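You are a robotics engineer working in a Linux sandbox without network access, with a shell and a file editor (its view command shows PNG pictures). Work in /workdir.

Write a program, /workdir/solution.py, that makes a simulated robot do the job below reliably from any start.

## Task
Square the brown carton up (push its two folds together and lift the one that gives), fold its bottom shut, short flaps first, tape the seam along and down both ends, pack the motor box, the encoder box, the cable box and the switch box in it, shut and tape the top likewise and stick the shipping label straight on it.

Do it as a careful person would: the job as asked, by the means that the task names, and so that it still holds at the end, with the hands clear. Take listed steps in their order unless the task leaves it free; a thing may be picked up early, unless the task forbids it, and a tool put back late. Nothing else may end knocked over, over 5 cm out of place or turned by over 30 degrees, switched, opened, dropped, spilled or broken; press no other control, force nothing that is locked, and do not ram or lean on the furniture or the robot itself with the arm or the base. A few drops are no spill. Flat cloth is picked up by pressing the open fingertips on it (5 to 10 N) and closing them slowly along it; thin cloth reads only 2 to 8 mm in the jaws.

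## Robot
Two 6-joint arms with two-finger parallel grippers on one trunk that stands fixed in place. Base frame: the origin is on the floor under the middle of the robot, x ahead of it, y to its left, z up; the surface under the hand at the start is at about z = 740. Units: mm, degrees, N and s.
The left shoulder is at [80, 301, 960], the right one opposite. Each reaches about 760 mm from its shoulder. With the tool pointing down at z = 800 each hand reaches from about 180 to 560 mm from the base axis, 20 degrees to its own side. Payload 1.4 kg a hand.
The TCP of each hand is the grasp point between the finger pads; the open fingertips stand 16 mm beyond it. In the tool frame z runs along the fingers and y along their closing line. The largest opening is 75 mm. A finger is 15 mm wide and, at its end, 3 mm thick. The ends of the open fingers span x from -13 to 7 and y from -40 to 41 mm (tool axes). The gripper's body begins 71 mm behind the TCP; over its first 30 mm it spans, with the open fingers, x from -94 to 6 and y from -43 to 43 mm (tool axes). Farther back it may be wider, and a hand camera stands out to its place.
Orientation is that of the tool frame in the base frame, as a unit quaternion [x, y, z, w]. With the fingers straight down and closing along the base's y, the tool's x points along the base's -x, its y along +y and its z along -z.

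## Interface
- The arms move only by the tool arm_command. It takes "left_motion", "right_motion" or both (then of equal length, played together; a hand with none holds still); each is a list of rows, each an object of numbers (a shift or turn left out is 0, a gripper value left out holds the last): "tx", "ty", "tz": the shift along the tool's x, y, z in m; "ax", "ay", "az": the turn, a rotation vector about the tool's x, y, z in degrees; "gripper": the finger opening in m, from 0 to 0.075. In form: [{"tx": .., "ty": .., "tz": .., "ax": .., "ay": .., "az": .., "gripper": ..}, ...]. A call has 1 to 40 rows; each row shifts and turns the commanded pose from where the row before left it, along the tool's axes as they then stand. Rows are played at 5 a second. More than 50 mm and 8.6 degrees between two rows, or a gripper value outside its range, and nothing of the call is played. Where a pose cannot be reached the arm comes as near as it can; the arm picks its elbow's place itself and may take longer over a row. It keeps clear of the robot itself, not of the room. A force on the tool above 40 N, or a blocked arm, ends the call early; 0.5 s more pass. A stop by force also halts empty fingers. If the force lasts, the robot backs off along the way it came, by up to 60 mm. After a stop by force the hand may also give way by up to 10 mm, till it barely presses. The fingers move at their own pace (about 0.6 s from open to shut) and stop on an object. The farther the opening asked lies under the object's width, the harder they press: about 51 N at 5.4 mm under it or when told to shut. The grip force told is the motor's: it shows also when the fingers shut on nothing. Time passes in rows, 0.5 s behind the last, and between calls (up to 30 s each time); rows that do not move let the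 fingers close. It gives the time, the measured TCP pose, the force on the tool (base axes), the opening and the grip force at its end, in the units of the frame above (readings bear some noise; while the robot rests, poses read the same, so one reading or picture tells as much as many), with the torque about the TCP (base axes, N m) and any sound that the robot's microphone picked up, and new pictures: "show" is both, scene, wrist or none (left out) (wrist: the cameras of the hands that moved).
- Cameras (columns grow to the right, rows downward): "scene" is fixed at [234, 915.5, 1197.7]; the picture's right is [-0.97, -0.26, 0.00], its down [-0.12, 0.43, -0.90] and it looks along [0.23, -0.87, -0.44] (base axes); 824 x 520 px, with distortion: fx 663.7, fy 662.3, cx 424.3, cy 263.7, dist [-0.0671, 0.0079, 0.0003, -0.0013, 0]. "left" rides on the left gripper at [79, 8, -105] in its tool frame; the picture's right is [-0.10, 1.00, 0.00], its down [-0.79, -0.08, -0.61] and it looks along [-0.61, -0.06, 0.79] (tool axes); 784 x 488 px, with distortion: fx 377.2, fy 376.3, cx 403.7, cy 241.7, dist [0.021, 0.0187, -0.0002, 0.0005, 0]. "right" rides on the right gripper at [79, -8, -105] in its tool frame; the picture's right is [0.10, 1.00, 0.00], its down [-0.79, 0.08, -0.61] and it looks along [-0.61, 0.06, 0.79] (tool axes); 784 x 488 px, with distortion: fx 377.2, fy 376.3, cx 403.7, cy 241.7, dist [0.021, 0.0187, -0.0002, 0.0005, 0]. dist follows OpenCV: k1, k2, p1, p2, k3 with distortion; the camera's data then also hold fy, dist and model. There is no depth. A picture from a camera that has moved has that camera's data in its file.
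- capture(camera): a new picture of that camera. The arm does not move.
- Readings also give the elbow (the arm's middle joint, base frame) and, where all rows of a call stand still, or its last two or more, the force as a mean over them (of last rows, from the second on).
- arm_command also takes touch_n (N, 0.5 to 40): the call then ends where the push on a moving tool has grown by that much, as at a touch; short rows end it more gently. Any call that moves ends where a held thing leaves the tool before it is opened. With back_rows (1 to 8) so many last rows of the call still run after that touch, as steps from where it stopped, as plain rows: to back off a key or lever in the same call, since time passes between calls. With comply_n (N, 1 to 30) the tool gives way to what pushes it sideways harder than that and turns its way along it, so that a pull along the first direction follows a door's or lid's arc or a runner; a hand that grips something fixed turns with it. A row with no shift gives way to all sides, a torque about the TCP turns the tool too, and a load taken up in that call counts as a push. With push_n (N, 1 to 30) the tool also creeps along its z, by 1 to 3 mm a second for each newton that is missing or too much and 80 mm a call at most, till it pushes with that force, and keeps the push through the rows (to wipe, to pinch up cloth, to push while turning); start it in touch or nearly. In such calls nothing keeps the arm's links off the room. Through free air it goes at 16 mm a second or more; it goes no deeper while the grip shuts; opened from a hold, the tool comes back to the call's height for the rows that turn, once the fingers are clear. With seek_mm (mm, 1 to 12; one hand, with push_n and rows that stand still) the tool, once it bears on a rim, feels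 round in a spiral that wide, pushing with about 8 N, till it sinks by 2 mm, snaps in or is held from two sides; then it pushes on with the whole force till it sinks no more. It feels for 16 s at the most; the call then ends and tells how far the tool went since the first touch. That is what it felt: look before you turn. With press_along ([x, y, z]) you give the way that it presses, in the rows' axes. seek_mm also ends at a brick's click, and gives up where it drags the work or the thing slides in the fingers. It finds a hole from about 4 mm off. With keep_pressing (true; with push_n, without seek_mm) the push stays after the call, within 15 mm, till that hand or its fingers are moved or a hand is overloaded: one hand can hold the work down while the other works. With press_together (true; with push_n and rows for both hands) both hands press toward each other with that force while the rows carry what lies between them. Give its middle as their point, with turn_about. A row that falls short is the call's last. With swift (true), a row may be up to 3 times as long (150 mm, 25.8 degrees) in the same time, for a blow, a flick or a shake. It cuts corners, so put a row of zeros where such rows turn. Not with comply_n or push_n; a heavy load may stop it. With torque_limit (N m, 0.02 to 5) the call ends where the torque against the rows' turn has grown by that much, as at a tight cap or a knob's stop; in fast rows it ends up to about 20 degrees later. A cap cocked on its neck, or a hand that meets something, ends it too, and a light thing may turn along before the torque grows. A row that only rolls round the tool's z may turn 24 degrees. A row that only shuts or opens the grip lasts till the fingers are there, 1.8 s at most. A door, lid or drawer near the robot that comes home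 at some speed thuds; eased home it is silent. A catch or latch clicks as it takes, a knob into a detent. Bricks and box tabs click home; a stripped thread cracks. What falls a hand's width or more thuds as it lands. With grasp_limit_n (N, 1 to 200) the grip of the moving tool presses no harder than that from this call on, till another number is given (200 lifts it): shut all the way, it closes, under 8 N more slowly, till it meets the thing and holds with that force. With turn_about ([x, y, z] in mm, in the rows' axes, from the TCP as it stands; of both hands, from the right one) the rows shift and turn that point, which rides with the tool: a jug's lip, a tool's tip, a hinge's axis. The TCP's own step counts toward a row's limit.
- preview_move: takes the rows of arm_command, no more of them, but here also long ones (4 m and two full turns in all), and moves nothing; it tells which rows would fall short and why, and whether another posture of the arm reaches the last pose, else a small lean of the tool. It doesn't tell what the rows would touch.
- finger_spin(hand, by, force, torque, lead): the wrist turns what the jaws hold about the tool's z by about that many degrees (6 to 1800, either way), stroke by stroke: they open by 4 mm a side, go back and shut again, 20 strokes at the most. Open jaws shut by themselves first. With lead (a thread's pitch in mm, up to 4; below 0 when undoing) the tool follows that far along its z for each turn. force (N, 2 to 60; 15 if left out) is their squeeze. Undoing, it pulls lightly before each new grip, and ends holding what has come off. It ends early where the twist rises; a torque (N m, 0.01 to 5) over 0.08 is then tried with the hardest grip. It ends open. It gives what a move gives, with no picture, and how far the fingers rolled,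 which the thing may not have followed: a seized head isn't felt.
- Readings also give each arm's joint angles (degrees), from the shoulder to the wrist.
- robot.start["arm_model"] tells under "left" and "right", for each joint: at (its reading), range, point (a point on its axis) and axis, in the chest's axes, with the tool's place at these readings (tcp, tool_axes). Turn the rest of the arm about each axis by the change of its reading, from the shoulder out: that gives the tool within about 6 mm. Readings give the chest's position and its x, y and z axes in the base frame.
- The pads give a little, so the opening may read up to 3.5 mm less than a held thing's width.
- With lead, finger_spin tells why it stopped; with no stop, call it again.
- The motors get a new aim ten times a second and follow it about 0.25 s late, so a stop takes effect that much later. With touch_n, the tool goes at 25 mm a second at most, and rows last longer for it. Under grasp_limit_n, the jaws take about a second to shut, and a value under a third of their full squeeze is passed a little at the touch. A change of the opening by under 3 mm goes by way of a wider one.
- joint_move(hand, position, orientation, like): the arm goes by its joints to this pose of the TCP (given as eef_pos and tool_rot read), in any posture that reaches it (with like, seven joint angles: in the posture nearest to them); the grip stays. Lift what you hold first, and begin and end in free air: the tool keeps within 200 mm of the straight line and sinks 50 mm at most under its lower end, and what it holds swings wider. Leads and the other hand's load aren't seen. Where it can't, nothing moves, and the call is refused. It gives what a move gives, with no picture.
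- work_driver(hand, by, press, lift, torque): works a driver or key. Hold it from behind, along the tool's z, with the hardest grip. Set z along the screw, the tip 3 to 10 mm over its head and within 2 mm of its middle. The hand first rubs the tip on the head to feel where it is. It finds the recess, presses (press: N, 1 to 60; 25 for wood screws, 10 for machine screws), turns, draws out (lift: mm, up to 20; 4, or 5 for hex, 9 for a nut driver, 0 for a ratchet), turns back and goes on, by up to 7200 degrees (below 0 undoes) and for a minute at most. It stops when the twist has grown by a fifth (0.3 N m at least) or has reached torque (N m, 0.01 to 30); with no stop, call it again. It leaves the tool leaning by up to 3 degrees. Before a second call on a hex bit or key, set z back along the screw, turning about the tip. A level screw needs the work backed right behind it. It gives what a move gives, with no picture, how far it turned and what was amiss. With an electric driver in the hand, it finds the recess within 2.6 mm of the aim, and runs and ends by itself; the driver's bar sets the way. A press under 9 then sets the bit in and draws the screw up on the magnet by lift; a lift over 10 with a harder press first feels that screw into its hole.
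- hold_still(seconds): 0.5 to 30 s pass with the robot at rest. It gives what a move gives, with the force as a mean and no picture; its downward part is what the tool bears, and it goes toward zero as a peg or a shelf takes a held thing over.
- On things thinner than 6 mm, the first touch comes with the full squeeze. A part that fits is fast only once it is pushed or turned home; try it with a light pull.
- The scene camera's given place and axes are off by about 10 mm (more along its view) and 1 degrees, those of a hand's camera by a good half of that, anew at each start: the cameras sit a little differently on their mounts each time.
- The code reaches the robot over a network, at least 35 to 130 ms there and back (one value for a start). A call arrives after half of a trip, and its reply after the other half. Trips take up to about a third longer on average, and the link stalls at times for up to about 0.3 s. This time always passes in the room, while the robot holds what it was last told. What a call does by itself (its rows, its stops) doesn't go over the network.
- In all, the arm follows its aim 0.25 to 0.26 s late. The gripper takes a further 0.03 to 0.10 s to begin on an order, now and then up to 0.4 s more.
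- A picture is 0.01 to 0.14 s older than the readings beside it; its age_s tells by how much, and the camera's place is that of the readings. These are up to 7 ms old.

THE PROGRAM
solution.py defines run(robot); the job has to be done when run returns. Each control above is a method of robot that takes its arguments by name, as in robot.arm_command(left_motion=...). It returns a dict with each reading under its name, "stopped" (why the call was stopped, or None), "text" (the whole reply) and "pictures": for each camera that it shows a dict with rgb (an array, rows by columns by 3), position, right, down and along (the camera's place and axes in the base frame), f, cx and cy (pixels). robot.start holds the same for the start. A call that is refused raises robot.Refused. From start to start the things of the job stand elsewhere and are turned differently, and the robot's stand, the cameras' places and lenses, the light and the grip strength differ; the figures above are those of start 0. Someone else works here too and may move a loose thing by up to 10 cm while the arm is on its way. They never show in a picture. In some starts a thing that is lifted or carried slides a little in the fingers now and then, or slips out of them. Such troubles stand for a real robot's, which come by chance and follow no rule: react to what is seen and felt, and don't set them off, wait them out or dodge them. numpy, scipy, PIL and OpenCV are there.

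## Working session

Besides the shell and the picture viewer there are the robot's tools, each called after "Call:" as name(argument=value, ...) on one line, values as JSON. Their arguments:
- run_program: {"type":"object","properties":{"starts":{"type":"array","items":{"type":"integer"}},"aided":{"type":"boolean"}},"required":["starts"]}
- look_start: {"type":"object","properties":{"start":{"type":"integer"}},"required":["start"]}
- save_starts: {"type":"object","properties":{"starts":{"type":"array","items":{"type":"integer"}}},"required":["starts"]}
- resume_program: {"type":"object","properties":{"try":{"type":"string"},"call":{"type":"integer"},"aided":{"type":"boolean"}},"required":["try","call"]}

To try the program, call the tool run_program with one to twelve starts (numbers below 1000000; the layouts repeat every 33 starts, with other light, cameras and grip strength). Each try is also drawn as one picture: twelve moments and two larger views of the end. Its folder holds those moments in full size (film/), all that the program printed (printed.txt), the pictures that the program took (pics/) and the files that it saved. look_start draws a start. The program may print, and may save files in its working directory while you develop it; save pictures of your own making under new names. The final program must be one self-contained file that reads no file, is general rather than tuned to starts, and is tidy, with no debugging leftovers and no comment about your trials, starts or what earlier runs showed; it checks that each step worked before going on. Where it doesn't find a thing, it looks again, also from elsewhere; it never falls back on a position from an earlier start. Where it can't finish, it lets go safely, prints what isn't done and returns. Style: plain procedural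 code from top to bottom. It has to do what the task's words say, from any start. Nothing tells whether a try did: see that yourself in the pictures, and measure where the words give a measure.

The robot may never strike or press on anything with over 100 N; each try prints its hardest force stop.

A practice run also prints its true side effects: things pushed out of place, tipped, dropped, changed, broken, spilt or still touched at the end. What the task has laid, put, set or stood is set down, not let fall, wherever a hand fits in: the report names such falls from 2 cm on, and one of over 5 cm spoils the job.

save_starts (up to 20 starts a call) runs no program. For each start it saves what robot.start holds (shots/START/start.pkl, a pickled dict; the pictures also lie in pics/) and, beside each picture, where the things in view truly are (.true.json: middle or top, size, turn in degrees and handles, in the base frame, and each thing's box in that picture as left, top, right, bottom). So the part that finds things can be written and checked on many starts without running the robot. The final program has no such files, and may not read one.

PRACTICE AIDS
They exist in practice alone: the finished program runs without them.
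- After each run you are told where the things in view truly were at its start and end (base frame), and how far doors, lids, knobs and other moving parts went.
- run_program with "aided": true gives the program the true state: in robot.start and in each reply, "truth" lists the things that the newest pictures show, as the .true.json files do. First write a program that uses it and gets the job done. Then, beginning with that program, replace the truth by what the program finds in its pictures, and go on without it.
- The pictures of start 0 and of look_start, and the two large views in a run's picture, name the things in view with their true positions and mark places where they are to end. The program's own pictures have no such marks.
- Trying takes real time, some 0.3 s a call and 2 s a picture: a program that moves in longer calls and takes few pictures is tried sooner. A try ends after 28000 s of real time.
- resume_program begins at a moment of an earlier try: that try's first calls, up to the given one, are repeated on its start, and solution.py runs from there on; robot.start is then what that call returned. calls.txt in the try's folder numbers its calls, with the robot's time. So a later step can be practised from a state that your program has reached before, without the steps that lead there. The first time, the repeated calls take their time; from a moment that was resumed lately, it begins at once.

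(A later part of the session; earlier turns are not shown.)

```bash
cd /workdir; cat src/tape.py; cat tools/off.py; grep -E "STEP|CARTON|NOTE|TROUBLE|TRUE" runs/098_start2/log.txt | cut -c1-230 | sed -n 1,80p
```

```text
# ---------------------------------------------------------------- tape gun
# The gun's own frame has its origin in the middle of the handle, x toward the roller and z up as it lies.

GUN_GRASP = vec(45, 0, -9)
TOOL_IN_GUN = turn(Y, -12) @ np.diag([1.0, -1.0, -1.0])
ROLLER = TOOL_IN_GUN.T @ (vec(235, -33.5, 0) - GUN_GRASP)
GUN_WEIGHT = (4.2 * Z, TOOL_IN_GUN.T @ (vec(110, 5, -3) - GUN_GRASP))
GUN_PARTS = np.array([(x, 0, 0, 18) for x in (-45, -15, 75, 195)] + [(230, -28, z, 18) for z in (-14, 14)]
                     + [(133 + x, 25.5 + y, 0, 32) for x in (-20, 20) for y in (-20, 20)])
GUN_BALLS = [(*TOOL_IN_GUN.T @ (part[:3] - GUN_GRASP), part[3]) for part in GUN_PARTS]
GUN_BLOCKS, ROLL, HANDLE_WIDTH = ("roll", "handle", "roller"), vec(133, 25.5, 0), 21.8


def over_handle(handle, yaw, height):
    """The pose for shifting the gun; it leans as the gun's first place calls for."""
    return handle + 16 * heading(yaw) + height * Z, leaning(yaw, np.interp(state["gun_at_first"][0][0], (250, 430), (-12, 12)))


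def lying_gun_pose(handle, yaw, lift=0.0):
    frame = turn(Z, yaw)
    return handle + (29 + lift) * Z + frame @ GUN_GRASP, frame @ TOOL_IN_GUN


def gun_path(goal, goal_yaw):
    """Places of the gun on its way to another one, turning about its roll."""
    handle, yaw = state["gun"]
    start, end = handle + turn(Z, yaw) @ ROLL, goal + turn(Z, goal_yaw) @ ROLL
    return [(start + t * (end - start) - turn(Z, yaw + t * (goal_yaw - yaw)) @ ROLL, yaw + t * (goal_yaw - yaw)) for t in np.linspace(0, 1, 6)]


def gun_points(handle, yaw):
    return (handle + 29 * Z + GUN_PARTS[:, :3] @ turn(Z, yaw).T)[None]


def gun_is_ready(handle, yaw):
    """Whether the gun, lying so, is out of the carton's way and can be taken up for taping."""
    roll = handle + turn(Z, yaw) @ ROLL
    return (roll[1] < -325 and gaps_to(state["needed"][1:], gun_points(handle, yaw), GUN_PARTS[:, 3]).min() > 0
            and fits("right", [lying_gun_pose(handle, yaw, lift) for lift in (0, 110, 170)], 60, GUN_BLOCKS, -4))


def gun_parking():
    """A place near the gun's own at which it is ready."""
    handle, yaw = state["gun"]
    roll = handle + turn(Z, yaw) @ ROLL
    options = [(abs(angle - 54) + np.hypot(dx, dy) / 3, angle, dx, dy) for angle in range(42, 71, 4)
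               for dx in range(-100, 101, 20) for dy in (0, -15, -30, -50)]
    least = min(room_gaps(gun_points(handle, yaw), GUN_PARTS[:, 3], ("table", *GUN_BLOCKS)).min() - 1, 10)
    for _, angle, dx, dy in sorted(options):
        spot = vec(roll[0] + dx, min(roll[1], -338) + dy, TABLE)
        goal = spot - turn(Z, angle) @ ROLL
        if (is_table(spot - 40 * heading(angle)) and all(gun_is_ready(goal + 8 * way * Y, angle + 3 * way) for way in (-1, 1))
                and all(room_gaps(gun_points(*place), GUN_PARTS[:, 3], ("table", *GUN_BLOCKS)).min() > least
                        and fits("right", [over_handle(*place, height) for height in (26, 130)], 66, GUN_BLOCKS, -4)
                        for place in gun_path(goal, angle))):
            return goal, angle
    raise Failed("there is no room for the tape gun")


def grasp_gun(hover, near, at_handle):
    swing(right=hover, grips={"right": 64})
    require_still_there(["right"], GUN_RED, "gun red", *state["gun"], "tape gun")
    move(speed=120, right=[near, at_handle])
    state["gun_touched"] = True
    grip(right=0)
    dev_note('gun width', opening("right"))
    state["gun_held"] = abs(opening("right") - HANDLE_WIDTH) < 3
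    if not state["gun_held"]:
        grip(right=64)
        raise Failed("the fingers missed the tape gun's handle")


def shift_gun(goal, goal_yaw):
    """Move and turn the gun as it lies on the table."""
    path = gun_path(goal, goal_yaw)
    grasp_gun(*(over_handle(*path[0], height) for height in (130, 45, 26)))
    try:
        state["load"]["right"] = (4.2 * Z, vec(-100, 0, 0))
        move(speed=110, spin=33, right=[over_handle(*place, 34) for place in path] + [over_handle(*path[-1], 28)])
        note_gun(goal, goal_yaw)
    finally:
        state["load"]["right"], state["gun_held"] = None, False
        move(right=(vec(*aim("right")[0][:2], TABLE + 26), aim("right")[1]))
        grip(right=64)
    move(right=over_handle(*path[-1], 130))


def take_gun():
    grasp_gun(*(lying_gun_pose(*state["gun"], lift) for lift in (110, 20, -2)))
    state["load"]["right"], state["carried"]["right"] = GUN_WEIGHT, GUN_BALLS
    for name in GUN_BLOCKS:
        del state["room"][name]
    move(speed=120, right=lying_gun_pose(*state["gun"], 170))


def holds_gun():
    return state["gun_held"] and opening("right") > HANDLE_WIDTH - 6


def lay_gun_down():
    handle, yaw = state["gun"]
    swing(right=lying_gun_pose(handle, yaw, 170))
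    move(speed=120, right=lying_gun_pose(handle, yaw, 16))
    move(speed=40, right=lying_gun_pose(handle, yaw, -1))
    state["load"]["right"], state["carried"]["right"], state["gun_held"] = None, [], False
    move(right=lying_gun_pose(handle, yaw, -2))
    grip(right=60)
    note_gun(handle, yaw)
    move(right=lying_gun_pose(handle, yaw, 110))


def roller_pose(middle, yaw, top, along, height, lean, forward=0.0, down=0.0):
    """The gun upright over the seam, its roller so far along it from the middle and above the top, pushing."""
    t, a = -heading(yaw), np.radians(lean)
    x, y = -np.cos(a) * Z - np.sin(a) * t, np.sin(a) * Z - np.cos(a) * t
    R = np.column_stack([x, y, cross(x, y)]) @ TOOL_IN_GUN
    spot = middle + along * t + (top + height - TABLE) * Z + 0.7 * max(down, 0) * heading(yaw + 90)
    return pressing("right", at(spot, R, ROLLER), forward * t - down * Z, ROLLER)


def lay_tape(middle, yaw, top):
    """Roll one strip up the right wall, along the seam and down the left wall, while the left hand holds the flaps.

    Returns the stretches on which no tape was heard to run off the roll."""
    (u, v), bare = axes_of(yaw), []

    def roll(*points, speed=50, stretch=None):
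        state["heard"] = ""
        move(speed=speed, right=[roller_pose(middle, yaw, top, *point) for point in points])
        if stretch and "rip" not in state["heard"]:
            bare.append(stretch)
        spot = tip("right", ROLLER)
        dev_roll(points[-1], middle, yaw, top)
        return (middle - spot) @ u, spot[2] - top

    def steady(push=0.0, lift=0.0, aside=0.0):
        spot = middle + (top + 2 + lift - TABLE) * Z - 30 * u + (28 + aside) * v
        return pressing("left", at(spot, leaning(-90, 55, -42)), -push * (Z + 0.2 * u))

    swing(right=roller_pose(middle, yaw, top, -185, 40, 0))
    _, height = roll((-170, -62, 0), speed=130)
    wall, _ = roll((-136, -124 - height, 0, 7), speed=60)
    _, height = roll((wall, -30, 0, 7, -0.5))
    roll((wall, -39 - height, 0, 7, -0.5), stretch="the right end")
    dev('tape_up')
    along, _ = roll((wall - 6, -5, 0), (wall - 6, 22, 2), (wall + 11, 24, 4), speed=80)
    roll((2 * (wall + 9) - along, 12, 4, 0, 8))
    dev('tape_over')
    roll((-10, 12, 10, 0, 8), speed=60, stretch="the right half of the seam")
    dev('tape_half')
    off = far_flap_pose(middle, yaw, top, 90, gap=2)
    move(speed=100, left=[off, shifted(off, 20 * Z - 20 * u)])
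    move(left=steady(lift=30, aside=75), grips={"left": 0})
    along, _ = roll((40, 12, 25, 0, 8), (95, 12, 38, 0, 8), speed=70, stretch="the left half of the seam")
    move(left=steady(lift=18))
    move(speed=60, left=steady(20))
    roll((95 + wall + 245 - along, 12, 42, 0, 8))
    dev('tape_edge')
    _, height = roll((wall + 247, 14, 44), (wall + 259, 22, 46), (wall + 280, 18, 48), (wall + 280, -14, 50), speed=80)
    roll((wall + 270, -30 - height, 50, -7))
    dev('tape_wall')
    roll((wall + 270, -64, 46, -7), stretch="the left end")
    dev('tape_end')
    roll((wall + 272, -58, 46), (165, -54, 40), (195, -42, 32), (230, -22, 22), speed=100)
    dev('tape_cut')
    move(left=[steady(), steady(lift=40, aside=40)])
    return bare
"""offline access to saved views"""
import sys,pickle,numpy as np,os,glob,json,time
os.chdir('/tmp')
G=globals(); exec(open('/workdir/solution.py').read(),G)
def load_view(f):
    d=pickle.load(open(f,'rb')); side=f[:-4].split('_')[-1]; shot=dict(d['cam'],rgb=cv2.imread(f[:-4]+'.png')[...,::-1].copy())
    state['reading']=d['reading']; G['picture']=lambda c:shot
    if side not in state['mount']:
        p,R=pose_for(side,read_joints(side)); p=p-state['errors'][side][SEAT]; state['mount'][side]=R.T@(shot['position']-p),R.T@camera_axes(shot)
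    v=snapshot(side); v['rgb']=shot['rgb']; v['file']=f; v['truth']={t['name']:t for t in d['truth'] or []}; return v
def reset():
    state.update(aim={},sent={},room={},mount={},load=dict.fromkeys(SIDES),errors={s:np.zeros(16) for s in SIDES},carried={s:[] for s in SIDES},greys={s:[] for s in SIDES})
reset()
def load_run(run,pat='cal'):
    return [load_view(f) for f in sorted(glob.glob(f'/workdir/runs/{run}/s*_{pat}_*.pkl')) if 'scene' not in f]
def all_truth(V):
    T={}
    for v in V: T.update(v['truth'])
    return T
def draw(v,items,cam=None,gain=1.3):
    im=np.clip(v['rgb'][...,::-1]*gain,0,255).astype('uint8'); cam=cam or camera_pose(v)
    fr=cv2.resize(v['free'].astype('uint8'),v['shape'][::-1],interpolation=cv2.INTER_NEAREST); im[fr==0]//=2; im[fr==0,0]+=60
    for shape,colour,place in items:
        P,px,n,ok=find_edges(v,cam,shape,place,colour,5)
        for p,o,q in zip(project(v,cam,placed(P,place)),ok,px):
            cv2.circle(im,tuple((p*8).astype(int)),12,(0,255,0) if o and np.linalg.norm(p-q)<2 else (0,255,255) if o else (255,0,255),-1,shift=3)
    return im
def montage(ims,cols,w,f='/tmp/a.png'):
    ims=[cv2.resize(i,(w,int(w*i.shape[0]/i.shape[1])),interpolation=cv2.INTER_AREA) for i in ims]; ims+=[ims[0]*0]*(-len(ims)%cols)
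    cv2.imwrite(f,np.vstack([np.hstack(ims[k:k+cols]) for k in range(0,len(ims),cols)]))
def crop(v,shape,colour,place,size=200,gain=1.3):
    cam=camera_pose(v); px=project(v,cam,placed(np.concatenate(shape),place)); c=(px.min(0)+px.max(0))/2; h=max((px.max(0)-px.min(0)).max()*.65,20); k=size/(2*h)
    im=np.clip(v['rgb'][...,::-1]*gain,0,255).astype('uint8'); fr=cv2.resize(v['free'].astype('uint8'),v['shape'][::-1],interpolation=cv2.INTER_NEAREST); im[fr==0]//=2; im[fr==0,0]+=60
    M=np.array([[k,0,-k*(c[0]-h)],[0,k,-k*(c[1]-h)]]); im=cv2.warpAffine(im,M,(size,size),flags=cv2.INTER_LINEAR); m=cv2.warpAffine(layer(v,colour)[0],M,(size,size))/255
    cv2.drawContours(im,cv2.findContours((m>.5).astype('uint8'),cv2.RETR_LIST,cv2.CHAIN_APPROX_NONE)[0],-1,(255,255,0),1)
    P,q,n,ok=find_edges(v,cam,shape,place,colour,5)
    for p,o,e in zip(project(v,cam,placed(P,place)) if len(P) else [],ok,q):
        cv2.circle(im,tuple((M@np.r_[p,1]*8).astype(int)),12,(0,255,0) if o and np.linalg.norm(p-e)<3 else (0,255,255) if o else (255,0,255),-1,shift=3)
    cv2.putText(im,os.path.basename(v['file'])[1:3]+v['side'][0],(2,12),0,.4,(255,255,255),1)
    return im
def load_with_state(run,n):
    f=glob.glob(f'/workdir/runs/{run}/s{n:03d}_*.pkl')[0]; state.update(pickle.load(open(f,'rb'))['state']); return load_view(f)
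dev_fit=lambda *a:None
STEP 0 finding the things | call 0 t=0.0 rt=0 cpu=0
STEP 1 making room | call 37 t=45.8 rt=100 cpu=14
   NOTE still there [-0.7 -1.7 -0.3] 0.97 0.91
   NOTE gun width 21.7
   NOTE hover 0.8
STEP 2 squaring the carton | call 64 t=93.7 rt=177 cpu=17
   CARTON flat [423.2  38.6] -105.1 err u 1.1 v -2.6 yaw -0.1
   TRUE c[448.0, 121.0, 742.0] yaw-105.0 tilt0 babo=0 bato=0 frbo=0 frto=0 lebo=0 leto=0 lewa=2 ribo=-0
   CARTON flat [401.6 -29. ] -87.4 err u 1.0 v -3.9 yaw -0.4
   TRUE c[401.0, 57.0, 742.0] yaw-87.0 tilt0 babo=0 bato=0 frbo=0 frto=0 lebo=0 leto=0 lewa=2 ribo=0
   NOTE still there [ 0.9 -2.2  0.9] 0.87 0.99
   NOTE apart 414.44 416.0
   NOTE cracked 21 383.29
   NOTE apart 288.35 292
   CARTON a tube [393.6  45.1] -87.0 err u -0.2 v -2.7 yaw 0.0
   TRUE c[396.0, 50.0, 742.0] yaw-87.0 tilt0 babo=0 bato=0 lebo=0 leto=0 lewa=87 ribo=0 rito=0
STEP 3 turning its bottom up | call 96 t=159.4 rt=289 cpu=22
   NOTE apart 249.17 248
   NOTE apart 248.48 248
   CARTON open at the bottom [394.7  17.5] -90.0 err u 5.1 v 0.2 yaw 0.0
   TRUE c[308.0, 32.0, 876.0] yaw-90.0 tilt90 babo=0 frbo=0 lebo=2 leto=0 lewa=84 ribo=1 rito=0
STEP 4 folding the short bottom flaps | call 105 t=189.1 rt=336 cpu=24
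   CARTON half shut at the bottom [396.6  14.7] -91.5 err u 4.5 v -0.2 yaw -0.5
   TRUE c[310.0, 24.0, 876.0] yaw-91.0 tilt90 babo=-1 frbo=-2 lebo=92 leto=0 lewa=88 ribo=94 rito=0
   NOTE flaps open 0.03
STEP 5 shutting and taping the bottom | call 114 t=206.1 rt=367 cpu=24
   NOTE apart 253.53 252
   NOTE slid 253.74
   CARTON half shut at the bottom [402.6 -12. ] -35.8 err u -1.2 v 0.2 yaw -1.8
   TRUE c[352.0, -83.0, 876.0] yaw-34.0 tilt90 babo=-1 frbo=-1 frto=0 lebo=92 leto=0 lewa=88 ribo=94
   TRUE c[357.0, -80.0, 876.0] yaw-32.0 tilt90 babo=86 frbo=90 frto=1 lebo=92 leto=0 lewa=88 ribo=94
   NOTE held flaps -3.06 -1.77
   CARTON shut at the bottom [405.4  -6. ] -33.2 err u -1.4 v 1.5 yaw -1.2
   TRUE c[357.0, -80.0, 876.0] yaw-32.0 tilt90 babo=90 frbo=90 frto=1 lebo=93 leto=0 lewa=88 ribo=94
   NOTE still there [ 0.7 -3.3  0.1] 0.83 0.92
   NOTE gun width 22.0
   TRUE c[356.0, -83.0, 876.0] yaw-32.0 tilt90 babo=90 bato=-1 frbo=90 lebo=92 leto=0 lewa=88 ribo=94
   CARTON shut at the bottom [404.7  -9.5] -34.9 err u -0.9 v 1.2 yaw -2.9
   TRUE c[356.0, -83.0, 876.0] yaw-32.0 tilt90 babo=90 frbo=90 frto=2 lebo=92 leto=0 lewa=88 ribo=94
   NOTE flaps half shut 0.06
STEP 6 sliding the carton back | call 168 t=339.0 rt=625 cpu=30
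   NOTE apart 253.16 252
   NOTE slid 252.97
   CARTON shut at the bottom [398.7  28.6] -90.7 err u -3.8 v 0.7 yaw -0.7
   TRUE c[311.0, 28.0, 876.0] yaw-90.0 tilt90 babo=90 frbo=90 lebo=92 leto=0 lewa=88 ribo=94 rito=0
STEP 7 turning it on its side | call 175 t=358.3 rt=651 cpu=32
   NOTE apart 249.84 248
   NOTE apart 248.83 248
   CARTON lying on its side [348.2  24.2] -95.4 err u 1.6 v -0.4 yaw -0.4
   TRUE c[349.0, 29.0, 915.0] yaw-95.0 tilt180 babo=90 bato=1 frbo=90 frto=0 lebo=90 leto=0 lewa=88 ribo=92 rito=0
STEP 8 turning it upright | call 184 t=387.5 rt=692 cpu=33
   TROUBLE Failed('the right hand cannot reach [ 285. -138.  830.]') ['turn_over:1962', 'quarter_turn:1250', 'hold:1247', 'wall_hold:1234', 'pressing:159', 'check_reach:220']
   TRUE c[349.0, 29.0, 915.0] yaw-95.0 tilt180 babo=90 frbo=90 frto=0 lebo=90 leto=0 lewa=88 ribo=92 rito=0
   CARTON lying on its side [347.2  26.1] -93.9 err u -0.2 v -1.5 yaw 1.1
   TRUE c[349.0, 29.0, 915.0] yaw-95.0 tilt180 babo=90 bato=1 frbo=90 frto=0 lebo=90 leto=0 lewa=88 ribo=92 rito=0
   TROUBLE Failed('the right hand cannot reach [ 288. -138.  830.]') ['turn_over:1962', 'quarter_turn:1250', 'hold:1247', 'wall_hold:1234', 'pressing:159', 'check_reach:220']
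   TRUE c[349.0, 29.0, 915.0] yaw-95.0 tilt180 babo=90 bato=1 frbo=90 frto=0 lebo=90 leto=0 lewa=88 ribo=92 rito=0
   CARTON lying on its side [347.5  25.7] -94.0 err u 0.2 v -1.2 yaw 1.0
   TRUE c[349.0, 29.0, 915.0] yaw-95.0 tilt180 babo=90 bato=1 frbo=90 frto=0 lebo=90 leto=0 lewa=88 ribo=92 rito=0
   TROUBLE Failed('the right hand cannot reach [ 288. -138.  830.]') ['turn_over:1962', 'quarter_turn:1250', 'hold:1247', 'wall_hold:1234', 'pressing:159', 'check_reach:220']
   TRUE c[349.0, 29.0, 915.0] yaw-95.0 tilt180 babo=90 frbo=90 frto=0 lebo=90 leto=0 lewa=88 ribo=92 rito=0
   CARTON lying on its side [347.5  25.6] -94.0 err u 0.3 v -1.2 yaw 1.0
   TRUE c[349.0, 29.0, 915.0] yaw-95.0 tilt180 babo=90 bato=1 frbo=90 frto=0 lebo=90 leto=0 lewa=88 ribo=92 rito=0
   TROUBLE Failed('the right hand cannot reach [ 289. -138.  830.]') ['turn_over:1962', 'quarter_turn:1250', 'hold:1247', 'wall_hold:1234', 'pressing:159', 'check_reach:220']
   TRUE c[349.0, 29.0, 915.0] yaw-95.0 tilt180 babo=90 frbo=90 frto=0 lebo=90 leto=0 lewa=88 ribo=92 rito=0
```

```bash
cd /workdir; awk '/^STEP 7/,/^STEP 8/' runs/098_start2/log.txt | cut -c1-260; echo; for f in runs/0[89]*/log.txt; do if grep -q "^STEP 7" $f; then echo $f; grep -E "CARTON" $f | grep -E "shut at the bottom|lying|open at" | cut -c1-70 | awk '{print "   ",$0}' | tail -n +2 | grep -A2 -B1 lying | head -3; fi; done
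```

```text
STEP 7 turning it on its side | call 175 t=358.3 rt=651 cpu=32
#178 t=366.7 quarter_turn L[346.5 226.1 926.5] e[2.  2.3 2.4] F[-0.7  1.3  1.1] w0.0 R[ 340.2 -165.7  923.3] e[ 0.8 -0.5 -0.8] F[1.  0.4 0.8] w0.0 
#179 t=367.8 quarter_turn L[346.2 199.3 866.7] e[2.  2.5 2.6] F[0.5 1.5 1.8] w0.0 R[ 338.9 -139.3  865.6] e[-0.9 -1.1  1.5] F[ 0.4 -1.5  1.2] w0.0 
#180 t=369.2 quarter_turn L[344.  171.3 871.4] e[11.9 12.3  0.8] F[ 1.5  8.6 -0.7] w0.0 R[ 336.3 -109.6  870.4] e[ 5.6 -9.9 -2.7] F[ 1.  -8.9  2.2] w0.0 
   NOTE apart 249.84 248
#181 t=375.1 quarter_turn L[393.2 163.1 906.1] e[ 5.5 16.3 -1.7] F[2.4 9.6 0. ] w0.0 R[ 386.  -116.4  903.9] e[ -1.2 -10.3  -5.1] F[ 0.1 -7.   0.7] w0.0 
#182 t=376.1 quarter_turn L[396.1 163.8 899.1] e[ 8.4 17.   6.3] F[-0.9  8.9  4.8] w0.0 R[ 390.1 -116.2  902.1] e[  2.8 -10.    8.2] F[-0.8 -7.8  5.4] w0.0 
   NOTE apart 248.83 248
#183 t=378.8 quarter_turn L[387.5 250.5 955.2] e[ 0.9  1.  -0.8] F[ 1.8  3.1 -0.7] w0.0 R[ 387.3 -209.3  952.2] e[ 0.6  0.2 -3.8] F[ 2.3 -1.2 -1.9] w0.0 
#184 t=387.5 look_from L[ 288.   231.6 1057.1] e[0.8 2.3 2.7] F[ 0.7 -0.3  1.2] w74.7 R[ 288.9 -188.  1051.8] e[ 0.7  0.5 -3.2] F[0.3 0.4 0.4] w74.7 
snap s055_findcarton_left call 185
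snap s056_findcarton_right call 186
   FIT card [348.2  24.2 -95.4] sd [0.4 0.5 0.2] share 0.61 views 2
   CARTON lying on its side [348.2  24.2] -95.4 err u 1.6 v -0.4 yaw -0.4
   TRUE c[349.0, 29.0, 915.0] yaw-95.0 tilt180 babo=90 bato=1 frbo=90 frto=0 lebo=90 leto=0 lewa=88 ribo=92 rito=0
STEP 8 turning it upright | call 184 t=387.5 rt=692 cpu=33

runs/086_start4/log.txt
       CARTON shut at the bottom [405.5  21.9] -89.0 err u 0.4 v 1.5 yaw -
       CARTON lying on its side [388.2  18.1] -90.7 err u 2.7 v -0.7 yaw 0
       CARTON open at the top [399.3  20.9] -92.2 err u 0.9 v 0.3 yaw -0.2
runs/091_start0/log.txt
       CARTON shut at the bottom [400.   24.2] -88.7 err u -2.1 v 0.1 yaw 
       CARTON lying on its side [466.3  30.7] -83.4 err u -0.5 v -40.3 yaw
       CARTON open at the top [399.4  24. ] -90.6 err u -3.0 v 122.3 yaw -
runs/092_start23/log.txt
       CARTON shut at the bottom [403.6  26.9] -88.4 err u -6.2 v -0.4 yaw
       CARTON lying on its side [380.1  20.7] -88.0 err u -1.1 v -1.9 yaw 
       CARTON open at the top [393.2  24. ] -88.5 err u -4.8 v 0.3 yaw 0.5
runs/092_start6/log.txt
       CARTON shut at the bottom [435.   24.2] -88.9 err u -0.8 v 2.0 yaw 
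       CARTON lying on its side [402.9  16.3] -90.6 err u 3.6 v 1.9 yaw -0
       CARTON open at the top [424.   20.1] -90.2 err u 1.8 v 2.0 yaw -0.2
runs/094_start13/log.txt
       CARTON shut at the bottom [434.3  24.6] -89.1 err u -2.7 v 1.4 yaw 
       CARTON lying on its side [421.8  15.5] -90.4 err u 2.4 v -1.2 yaw -
       CARTON open at the top [430.8  20.4] -88.5 err u 1.0 v 1.6 yaw 0.5
runs/094_start6/log.txt
       CARTON shut at the bottom [435.2  23.3] -89.1 err u -1.6 v 2.3 yaw 
       CARTON lying on its side [407.8  14.7] -92.0 err u 4.0 v 1.0 yaw -1
       CARTON open at the top [425.6  18.3] -88.2 err u 1.4 v 1.3 yaw -0.2
runs/098_start2/log.txt
       CARTON shut at the bottom [398.7  28.6] -90.7 err u -3.8 v 0.7 yaw 
       CARTON lying on its side [348.2  24.2] -95.4 err u 1.6 v -0.4 yaw -
       CARTON lying on its side [347.2  26.1] -93.9 err u -0.2 v -1.5 yaw 
```

```bash
cd /workdir; cat src/motion.py
```

```text
from contextlib import suppress

import cv2
import numpy as np
from scipy.spatial.transform import Rotation

# ---------------------------------------------------------------- geometry

X, Y, Z = np.eye(3)
DOWN = np.diag([-1.0, 1.0, -1.0])
TABLE = 740.0
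SIDES = ("left", "right")
SIGN = {"left": 1.0, "right": -1.0}
OTHER = {"left": "right", "right": "left"}


class Failed(Exception):
    """A step of the job did not work."""


class OutOfReach(Failed):
    """The robot cut a move short to keep clear of itself."""


def require(condition, trouble):
    if not condition:
        raise Failed(trouble)


def vec(*values):
    return np.array(values, float)


def unit(v):
    return v / np.linalg.norm(v)


def from_rotvec(degrees):
    return cv2.Rodrigues(np.radians(degrees))[0]


def turn(axis, degrees):
    return from_rotvec(axis * degrees)


def rotvec(R):
    return np.degrees(Rotation.from_matrix(R).as_rotvec())


def cross(a, b):
    return vec(a[1] * b[2] - a[2] * b[1], a[2] * b[0] - a[0] * b[2], a[0] * b[1] - a[1] * b[0])


def heading(degrees):
    return vec(np.cos(np.radians(degrees)), np.sin(np.radians(degrees)), 0)


def bearing(v):
    return np.degrees(np.arctan2(v[1], v[0]))


def wrap(degrees, period=360.0):
    return (degrees + period / 2) % period - period / 2


def tool(along, camera_side):
    """Tool orientation with the fingers along one direction and the camera toward another."""
    z = unit(np.asarray(along, float))
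    x = unit(camera_side - z * np.dot(camera_side, z))
    return np.column_stack([x, cross(z, x), z])


def leaning(azimuth, tilt, roll=0):
    """Tool orientation with the fingers tilted from straight down toward an azimuth, the camera under them."""
    return turn(Z, azimuth) @ turn(Y, -tilt) @ DOWN @ turn(Z, roll)


def shifted(pose, shift):
    return pose[0] + shift, pose[1]


def at(point, R, local=(0, 0, 13)):
    """The tool pose that puts a point given in the tool frame on a point of the room."""
    return np.asarray(point, float) - R @ np.asarray(local, float), R


# ---------------------------------------------------------------- arm model

SHOULDER = {"left": vec(60, 300, 960), "right": vec(60, -300, 960)}
UPPER_ARM, FOREARM, FOREARM_BEND, WRIST_LINK, HAND, TCP_OFFSET = 264.0, 252.2, 13.75, 74.0, 166.3, 44.0
FINGERTIP = vec(0, 0, 13)
JOINT_LOW = vec(-148, -88, 16, -88, -88, -118)
JOINT_HIGH = vec(148, 118, 175, 88, 88, 118)
JOINT_STIFFNESS = vec(80, 80, 80, 10, 10, 10)  # N m per radian
JOINT_SAG = vec(0, 0.11, 0.05, 0.55, 0.55, 0)  # degrees per N m that the motors do not read
# An arm's errors: the zeros of its joints, the place of its shoulder, its sag, and its camera's place and turn.
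ZEROS, SEAT, SAG, CAMERA_PLACE, CAMERA_TURN = slice(0, 6), slice(6, 9), 9, slice(10, 13), slice(13, 16)

state = {}


def shoulder_of(side):
    return SHOULDER[side] + state["errors"][side][SEAT]


def unread(q, errors):
    """How much farther the joints have turned than their motors read."""
    upper, fore, slope, yaw = np.radians((q[1], q[1] + q[2] - FOREARM_BEND, q[1] + q[2] + q[3], q[4]))
    wrist = (0.8 + 0.63 * np.cos(yaw)) * np.sin(slope)
    elbow = wrist + 4.45 * np.sin(fore)
    weight = vec(0, elbow + 7.25 * np.sin(upper), elbow, wrist, 0.63 * np.cos(slope) * np.sin(yaw), 0)
    return errors[ZEROS] + (1 + errors[SAG]) * JOINT_SAG * weight


def joints_for(side, p, R):
    """Azimuth, shoulder, elbow, pitch, yaw and roll for a tool pose; the elbow goes under its limit out of reach."""
    w = p - HAND * R[:, 2] - TCP_OFFSET * R[:, 0] - shoulder_of(side)
    azimuth = bearing(w)
    out, across, z = heading(azimuth), heading(azimuth + 90), R[:, 2]
    slope = (np.arctan2(z @ out, z[2]) + np.pi / 4) % (2 * np.pi) - np.pi / 4
    x0 = cross(across, np.sin(slope) * out + np.cos(slope) * Z)
    roll = np.arctan2(R[:, 0] @ cross(z, x0), R[:, 0] @ x0)
    a = w @ out - 20 - WRIST_LINK * np.sin(slope)
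    b = w[2] - WRIST_LINK * np.cos(slope)
    c = (a * a + b * b - UPPER_ARM ** 2 - FOREARM ** 2) / (2 * UPPER_ARM * FOREARM)
    bend = np.arccos(np.clip(c, -1, 1))
    shoulder = np.degrees(np.arctan2(a, b) - np.arctan2(FOREARM * np.sin(bend), UPPER_ARM + FOREARM * np.cos(bend)))
    elbow = np.degrees(bend) + FOREARM_BEND
    return vec(azimuth, shoulder, elbow - 100 * max(c - 1, 0), np.degrees(slope) - shoulder - elbow,
               np.degrees(np.arcsin(np.clip(z @ across, -1, 1))), np.degrees(roll))


def pose_for(side, q):
    def link(angle):
        return np.sin(np.radians(angle)) * heading(q[0]) + np.cos(np.radians(angle)) * Z

    slope = q[1] + q[2] + q[3]
    w = (shoulder_of(side) + 20 * heading(q[0]) + UPPER_ARM * link(q[1])
         + FOREARM * link(q[1] + q[2] - FOREARM_BEND) + WRIST_LINK * link(slope))
    R = turn(Z, q[0]) @ turn(Y, slope) @ turn(X, -q[4]) @ turn(Z, q[5])
    return w + HAND * R[:, 2] + TCP_OFFSET * R[:, 0], R


def margin(side, p, R):
    """Degrees that the tightest joint has left at a tool pose; negative out of reach."""
    q = joints_for(side, p, R) - state["errors"][side][ZEROS]
    return min((q - JOINT_LOW).min(), (JOINT_HIGH - q).min())


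def give(side, q, push, local):
    """How far the joints give, in degrees, when a point of the tool pushes with a force."""
    places = [p + R @ local for p, R in (pose_for(side, q + step) for step in np.r_[np.zeros((1, 6)), 0.01 * np.eye(6)])]
    torques = (np.array(places[1:]) - places[0]) @ push / 1000 / np.radians(0.01)
    return np.degrees(torques / JOINT_STIFFNESS)


def pressing(side, pose, push, local=FINGERTIP):
    """The pose to ask of the soft arm so that it stands at this pose while a point of the tool pushes with a force."""
    check_reach(side, [pose])
    q = joints_for(side, *pose)
    return pose_for(side, q + give(side, q, push, local))


# ---------------------------------------------------------------- motion

def read_pose(side):
    r = state["reading"]
    return np.array(r[side + "_eef_pos"], float), Rotation.from_quat(r[side + "_tool_rot"]).as_matrix()


def read_joints(side):
    a, s = state["reading"][side + "_joint angles"], SIGN[side]
    return vec(-s * a[0], a[1], a[3], a[4], s * (a[5] - 90), -s * a[6])


def measured(side):
    """Where the tool truly is: the motors' readings, corrected by the calibration."""
    q = read_joints(side)
    return pose_for(side, q + unread(q, state["errors"][side]))


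def resync(side):
    state["aim"][side], state["sent"][side] = measured(side), read_pose(side)


def opening(side):
    return state["reading"][side + "_gripper_width"]


def force(side):
    r = state["reading"]
    return np.array(r.get(side + "_mean force", r[side + "_wrist_force"]), float)


def aim(side):
    return state["aim"][side]


def camera_axes(shot):
    return np.column_stack([shot["right"], shot["down"], shot["along"]])


def begin(robot):
    state.update(robot=robot, reading=robot.start, aim={}, sent={}, room={}, mount={}, load=dict.fromkeys(SIDES),
                 errors={side: np.zeros(16) for side in SIDES}, carried={side: [] for side in SIDES},
                 greys={side: [] for side in SIDES}, heard="", size={}, box=None, packed=[], tried=[], jumbled=False, jammed=False,
                 gun_held=False, gun_touched=False)
    for side in SIDES:
        resync(side)
        (p, R), shot = pose_for(side, read_joints(side)), robot.start["pictures"][side]
        state["mount"][side] = R.T @ (shot["position"] - p), R.T @ camera_axes(shot)


def between(a, b, t):
    return a[0] + t * (b[0] - a[0]), a[1] @ from_rotvec(t * rotvec(a[1].T @ b[1]))


def check_reach(side, poses):
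    for p, R in poses:
        require(margin(side, p, R) > -6, f"the {side} hand cannot reach {np.round(p)}")


def command_for(side, pose):
    """What to ask of the motors for a true tool pose, given the load in the hand and the calibration."""
    q, errors = joints_for(side, *pose), state["errors"][side]
    if state["load"][side]:
        q = q + give(side, q, *state["load"][side])
    return shifted(pose_for(side, np.clip(q - unread(q, errors), JOINT_LOW, JOINT_HIGH)), -errors[SEAT])


def step_between(a, b):
    return np.r_[a[1].T @ (b[0] - a[0]) / 1000, rotvec(a[1].T @ b[1])]


def order(control, **arguments):
    """Work a control of the robot; returns why it fell short, or None."""
    try:
        reply = state["reading"] = control(**arguments)
    except state["robot"].Refused as why:
        return Failed(f"a move was refused: {why}")
    state["heard"] += reply.get("heard") or ""
    if reply["stopped"]:
        return Failed(f"a move was stopped: {reply['stopped']}")
    return OutOfReach("an arm could not go where it was sent") if "out of reach" in reply["text"] else None


def play(paths, grips=None, grip_at=0.0, **options):
    """Play one pose per row for each hand in paths."""
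    for side, path in paths.items():
        check_reach(side, path)
    rows = {side: [] for side in paths}
    for poses in zip(*paths.values()):
        legs = {side: (state["sent"][side], command_for(side, pose)) for side, pose in zip(paths, poses)}
        steps = [step_between(*leg) for leg in legs.values()]
        parts = 1 + int(max(max(np.linalg.norm(s[:3]) / 0.0495, np.linalg.norm(s[3:]) / 8.5) for s in steps))
        for (side, (a, b)), pose in zip(legs.items(), poses):
            for k in range(parts):
                step = step_between(between(a, b, k / parts), between(a, b, (k + 1) / parts))
                rows[side].append(dict(zip(("tx", "ty", "tz", "ax", "ay", "az"), map(float, step))))
            state["aim"][side], state["sent"][side] = pose, b
    for side, width in (grips or {}).items():
        rows[side][int(grip_at * len(rows[side]))]["gripper"] = float(np.clip(width, 0, 75)) / 1000
    for first in range(0, len(rows[side]), 40):
        motions = {side + "_motion": rows[side][first:first + 40] for side in rows}
        trouble = order(state["robot"].arm_command, **motions, **options)
        if trouble:
            for side in paths:
                resync(side)
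            raise trouble


def move(speed=200, spin=39, grips=None, **arguments):
    """Move hands in straight lines through their waypoints, in step; speed in mm/s, spin in degrees/s."""
    ways = {side: arguments.pop(side) for side in SIDES if side in arguments}
    ways = {side: [aim(side)] + (way if isinstance(way, list) else [way]) for side, way in ways.items()}
    paths = {side: [] for side in ways}
    for k in range(1, max(map(len, ways.values()))):
        legs = {side: (way[min(k - 1, len(way) - 1)], way[min(k, len(way) - 1)]) for side, way in ways.items()}
        seconds = max(max(np.linalg.norm(b[0] - a[0]) / speed, np.linalg.norm(rotvec(a[1].T @ b[1])) / spin)
                      for a, b in legs.values())
        count = max(1, int(np.ceil(seconds * 5)))
        for side, (a, b) in legs.items():
            paths[side] += [between(a, b, (i + 1) / count) for i in range(count)]
    play(paths, grips, **arguments)


def grip(rows=1, **widths):
    options = {key: widths.pop(key) for key in list(widths) if key not in SIDES}
    play({side: [aim(side)] * rows for side in widths}, widths, **options)


def both(poses):
    """Waypoints for move, from a list of poses by hand."""
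    return {side: [pose[side] for pose in poses] for side in poses[0]}


def wait(seconds):
    order(state["robot"].hold_still, seconds=seconds)


def tip(side, local=FINGERTIP):
    p, R = measured(side)
    return p + R @ local


def picture(camera):
    return state["robot"].capture(camera=camera)["pictures"][camera]


# ---------------------------------------------------------------- free paths
# Arms, hands and what they carry are sets of balls (x, y, z, radius); the things in the room are upright blocks.

FINGER_BALLS = [(-4, 0, 6, 10), (-3, 3, -12, 11), (-26, 3, -14, 11), (-4, 6, -32, 13), (-26, 6, -32, 13), (-46, 6, -34, 12),
                (-6, 8, -54, 15), (-36, 8, -54, 15), (-64, 8, -55, 14)]
HAND_BALLS = ([(x, y, -86, 21) for x in (-10, -44, -78) for y in (-27, 0, 27)] + [(-44, 0, z, 33) for z in (-120, -150, -180)]
              + [(84, 0, -112, 28), (50, 0, -120, 11), (20, 0, -127, 11)])
REST = {"left": (vec(290, 330, 1040), leaning(-25, 25)), "right": (vec(290, -330, 1040), leaning(25, 25))}
FIXTURES = {"table": (vec(500, 0, 0), 0, 600, 900, TABLE), "platform": (vec(0, 0, 0), 0, 166, 430, 875),
            **{side + " shoulder": (SHOULDER[side], 0, 52, 52, 1000) for side in SIDES}}


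def body(side, joints, widths):
    """The balls of one arm for each row of joint angles and finger openings."""
    a = np.radians(joints)
    slope = a[:, 1] + a[:, 2] + a[:, 3]

    def link(angle):
        return np.column_stack([np.sin(angle) * np.cos(a[:, 0]), np.sin(angle) * np.sin(a[:, 0]), np.cos(angle)])

    shoulder = shoulder_of(side) + 20 * link(np.full(len(a), np.pi / 2))
    elbow = shoulder + UPPER_ARM * link(a[:, 1])
    bend = elbow + FOREARM * link(a[:, 1] + a[:, 2] - np.radians(FOREARM_BEND))
    wrist = bend + WRIST_LINK * link(slope)
    links = ([shoulder + t * (elbow - shoulder) for t in (0.5, 0.75, 1)]
             + [bend - back * link(a[:, 1] + a[:, 2]) for back in range(0, 246, 35)]
             + [(bend + wrist) / 2] + [wrist + out * link(slope - np.pi / 2) for out in (0, 25, 50, 72)])
    R = (Rotation.from_euler("ZYX", np.column_stack([a[:, 0], slope, -a[:, 4]])) * Rotation.from_rotvec(a[:, 5:] * Z)).as_matrix()
    hand = np.array([(x, s * y, z, r) for x, y, z, r in FINGER_BALLS for s in (1, -1)] + HAND_BALLS + state["carried"][side], float)
    spread = np.r_[np.tile((0.5, -0.5), len(FINGER_BALLS)), np.zeros(len(hand) - 2 * len(FINGER_BALLS))]
    local = hand[:, :3] + vec(TCP_OFFSET, 0, HAND) + np.outer(widths, spread)[..., None] * Y
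    placed = wrist[:, None] + local @ R.transpose(0, 2, 1)
    return np.concatenate([placed, np.stack(links, 1)], 1), np.r_[hand[:, 3], [38] * 12, [33] * 4]


def gaps_to(blocks, points, radii):
    """For each row of balls, how far it stays from each block (middle, yaw, half length, half width, top)."""
    gaps = []
    for middle, yaw, half_length, half_width, top in blocks:
        d = points - middle
        over = np.stack([abs(d @ heading(yaw)) - half_length, abs(d @ heading(yaw + 90)) - half_width, points[..., 2] - top])
        gaps.append((np.linalg.norm(np.maximum(over, 0), axis=0) + np.minimum(over.max(0), 0) - radii).min(1))
    return np.column_stack(gaps)


def room_gaps(points, radii, ignore=()):
    return gaps_to([block for name, block in {**FIXTURES, **state["room"]}.items() if name not in ignore], points, radii)


def fits(side, poses, width, ignore=(), gap=-2.0):
    """Whether a hand reaches all these poses without touching anything but the things named."""
    if any(margin(side, *pose) < 2 for pose in poses):
        return False
    joints = np.array([joints_for(side, *pose) for pose in poses])
    return room_gaps(*body(side, joints, np.full(len(poses), width)), ignore).min() > gap


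def gaps_along(joints, widths, moving):
    bodies = {side: body(side, joints[side], widths[side]) for side in SIDES}
    (a, ra), (b, rb) = bodies.values()
    squares = (a * a).sum(2)[:, :, None] + (b * b).sum(2)[:, None] - 2 * a @ b.transpose(0, 2, 1)
    between_arms = (np.sqrt(np.maximum(squares, 0)) - ra[:, None] - rb).min((1, 2))
    return np.column_stack([between_arms] + [room_gaps(*bodies[side]) for side in moving])


def free_path(ends, widths, moving, clearance=24.0):
    """Joint angles from start to goal for both arms, bent by a random search till they clear the room and each other."""
    t = np.linspace(0, 1, 41)
    waves = np.sin(np.pi * np.outer(t, (1, 2, 3)))

    def path(bends):
        joints = {side: a + np.outer(t, b - a) for side, (a, b) in ends.items()}
        for side, bend in zip(moving, bends):
            low, high = JOINT_LOW + state["errors"][side][ZEROS] + 1, JOINT_HIGH + state["errors"][side][ZEROS] - 1
            joints[side] = np.clip(joints[side] + waves @ bend, np.minimum(low, joints[side]), np.maximum(high, joints[side]))
        return joints

    bends = np.zeros((len(moving), 3, 6))
    gaps = gaps_along(path(bends), widths, moving)
    needed = np.minimum(clearance, np.minimum(gaps[0] - 2 + 60 * t[:, None], gaps[-1] - 2 + 60 * (1 - t[:, None])))

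    def judge(bends):
        joints = path(bends)
        lack = np.maximum(needed - gaps_along(joints, widths, moving), 0)
        return lack.sum() + 0.03 * sum(np.linalg.norm(np.diff(joints[side], axis=0), axis=1).sum() for side in moving), lack.max()

    (best, lack), random, spare = judge(bends), np.random.default_rng(0), 0
    for _ in range(2500):
        if lack < 1 and spare <= 0:
            break
        trial = bends * random.choice((1, 1, 0.9)) + (random.normal(size=bends.shape) * random.choice((2, 6, 18))
                                                      * (random.random(bends.shape) < 0.3) / vec(1, 2, 3)[:, None])
        spare = 80 if lack >= 1 else spare - 1
        cost, trial_lack = judge(trial)
        if cost < best:
            bends, best, lack = trial, cost, trial_lack
    require(lack < clearance - 4, "no free path for the arms")
    return path(bends)


def swing(grips=None, **goals):
    """Move hands to their goals on a path that keeps clear of everything."""
    for side, goal in goals.items():
        check_reach(side, [goal])
    starts = {side: joints_for(side, *(aim(side) if side in goals else measured(side))) for side in SIDES}
    ends = {side: (starts[side], joints_for(side, *goals[side]) if side in goals else starts[side]) for side in SIDES}
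    widths = {side: (opening(side), (grips or {}).get(side, opening(side))) for side in SIDES}
    widths = {side: np.repeat((a, max(a, b), b), (12, 25, 4)) for side, (a, b) in widths.items()}
    joints = free_path(ends, widths, list(goals))
    ways = {side: [aim(side)] + [pose_for(side, q) for q in joints[side][1:-1]] + [goals[side]] for side in goals}
    rows = [0]
    for k in range(1, 40):
        steps = [step_between(way[rows[-1]], way[k + 1]) for way in ways.values()]
        turned = max(abs(joints[side][k + 1] - joints[side][rows[-1]]).max() for side in ways)
        if turned > 11 or any(np.linalg.norm(s[:3]) > 0.046 or np.linalg.norm(s[3:]) > 8 for s in steps):
            rows.append(k)
    play({side: [way[k] for k in rows[1:] + [40]] for side, way in ways.items()}, grips, grip_at=0.35)


def rest(*sides):
    swing(**{side: REST[side] for side in sides or SIDES})


def settle(side):
    """After a stop the pose that the motors aim at is known only roughly; name it to them anew."""
    p, R = state["sent"][side]
    order(state["robot"].joint_move, hand=side, position=p.tolist(), orientation=Rotation.from_matrix(R).as_quat().tolist(),
          like=state["reading"][side + "_joint angles"])


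def get_clear():
    """Draw both hands back and up from whatever they may touch."""
    state["aim"] = {side: measured(side) for side in SIDES}
    for back, up in ((25, 10), (25, 45), (0, 60)):
        poses = {side: (p - back * (not state["carried"][side]) * R[:, 2] + up * Z, R) for side, (p, R) in state["aim"].items()}
        poses = {side: pose if pose[0][2] < 1080 and margin(side, *pose) > 0 else aim(side) for side, pose in poses.items()}
        with suppress(Failed):
            move(speed=120, **poses)
    for side in SIDES:
        with suppress(Failed):
            rest(side)
            settle(side)
```

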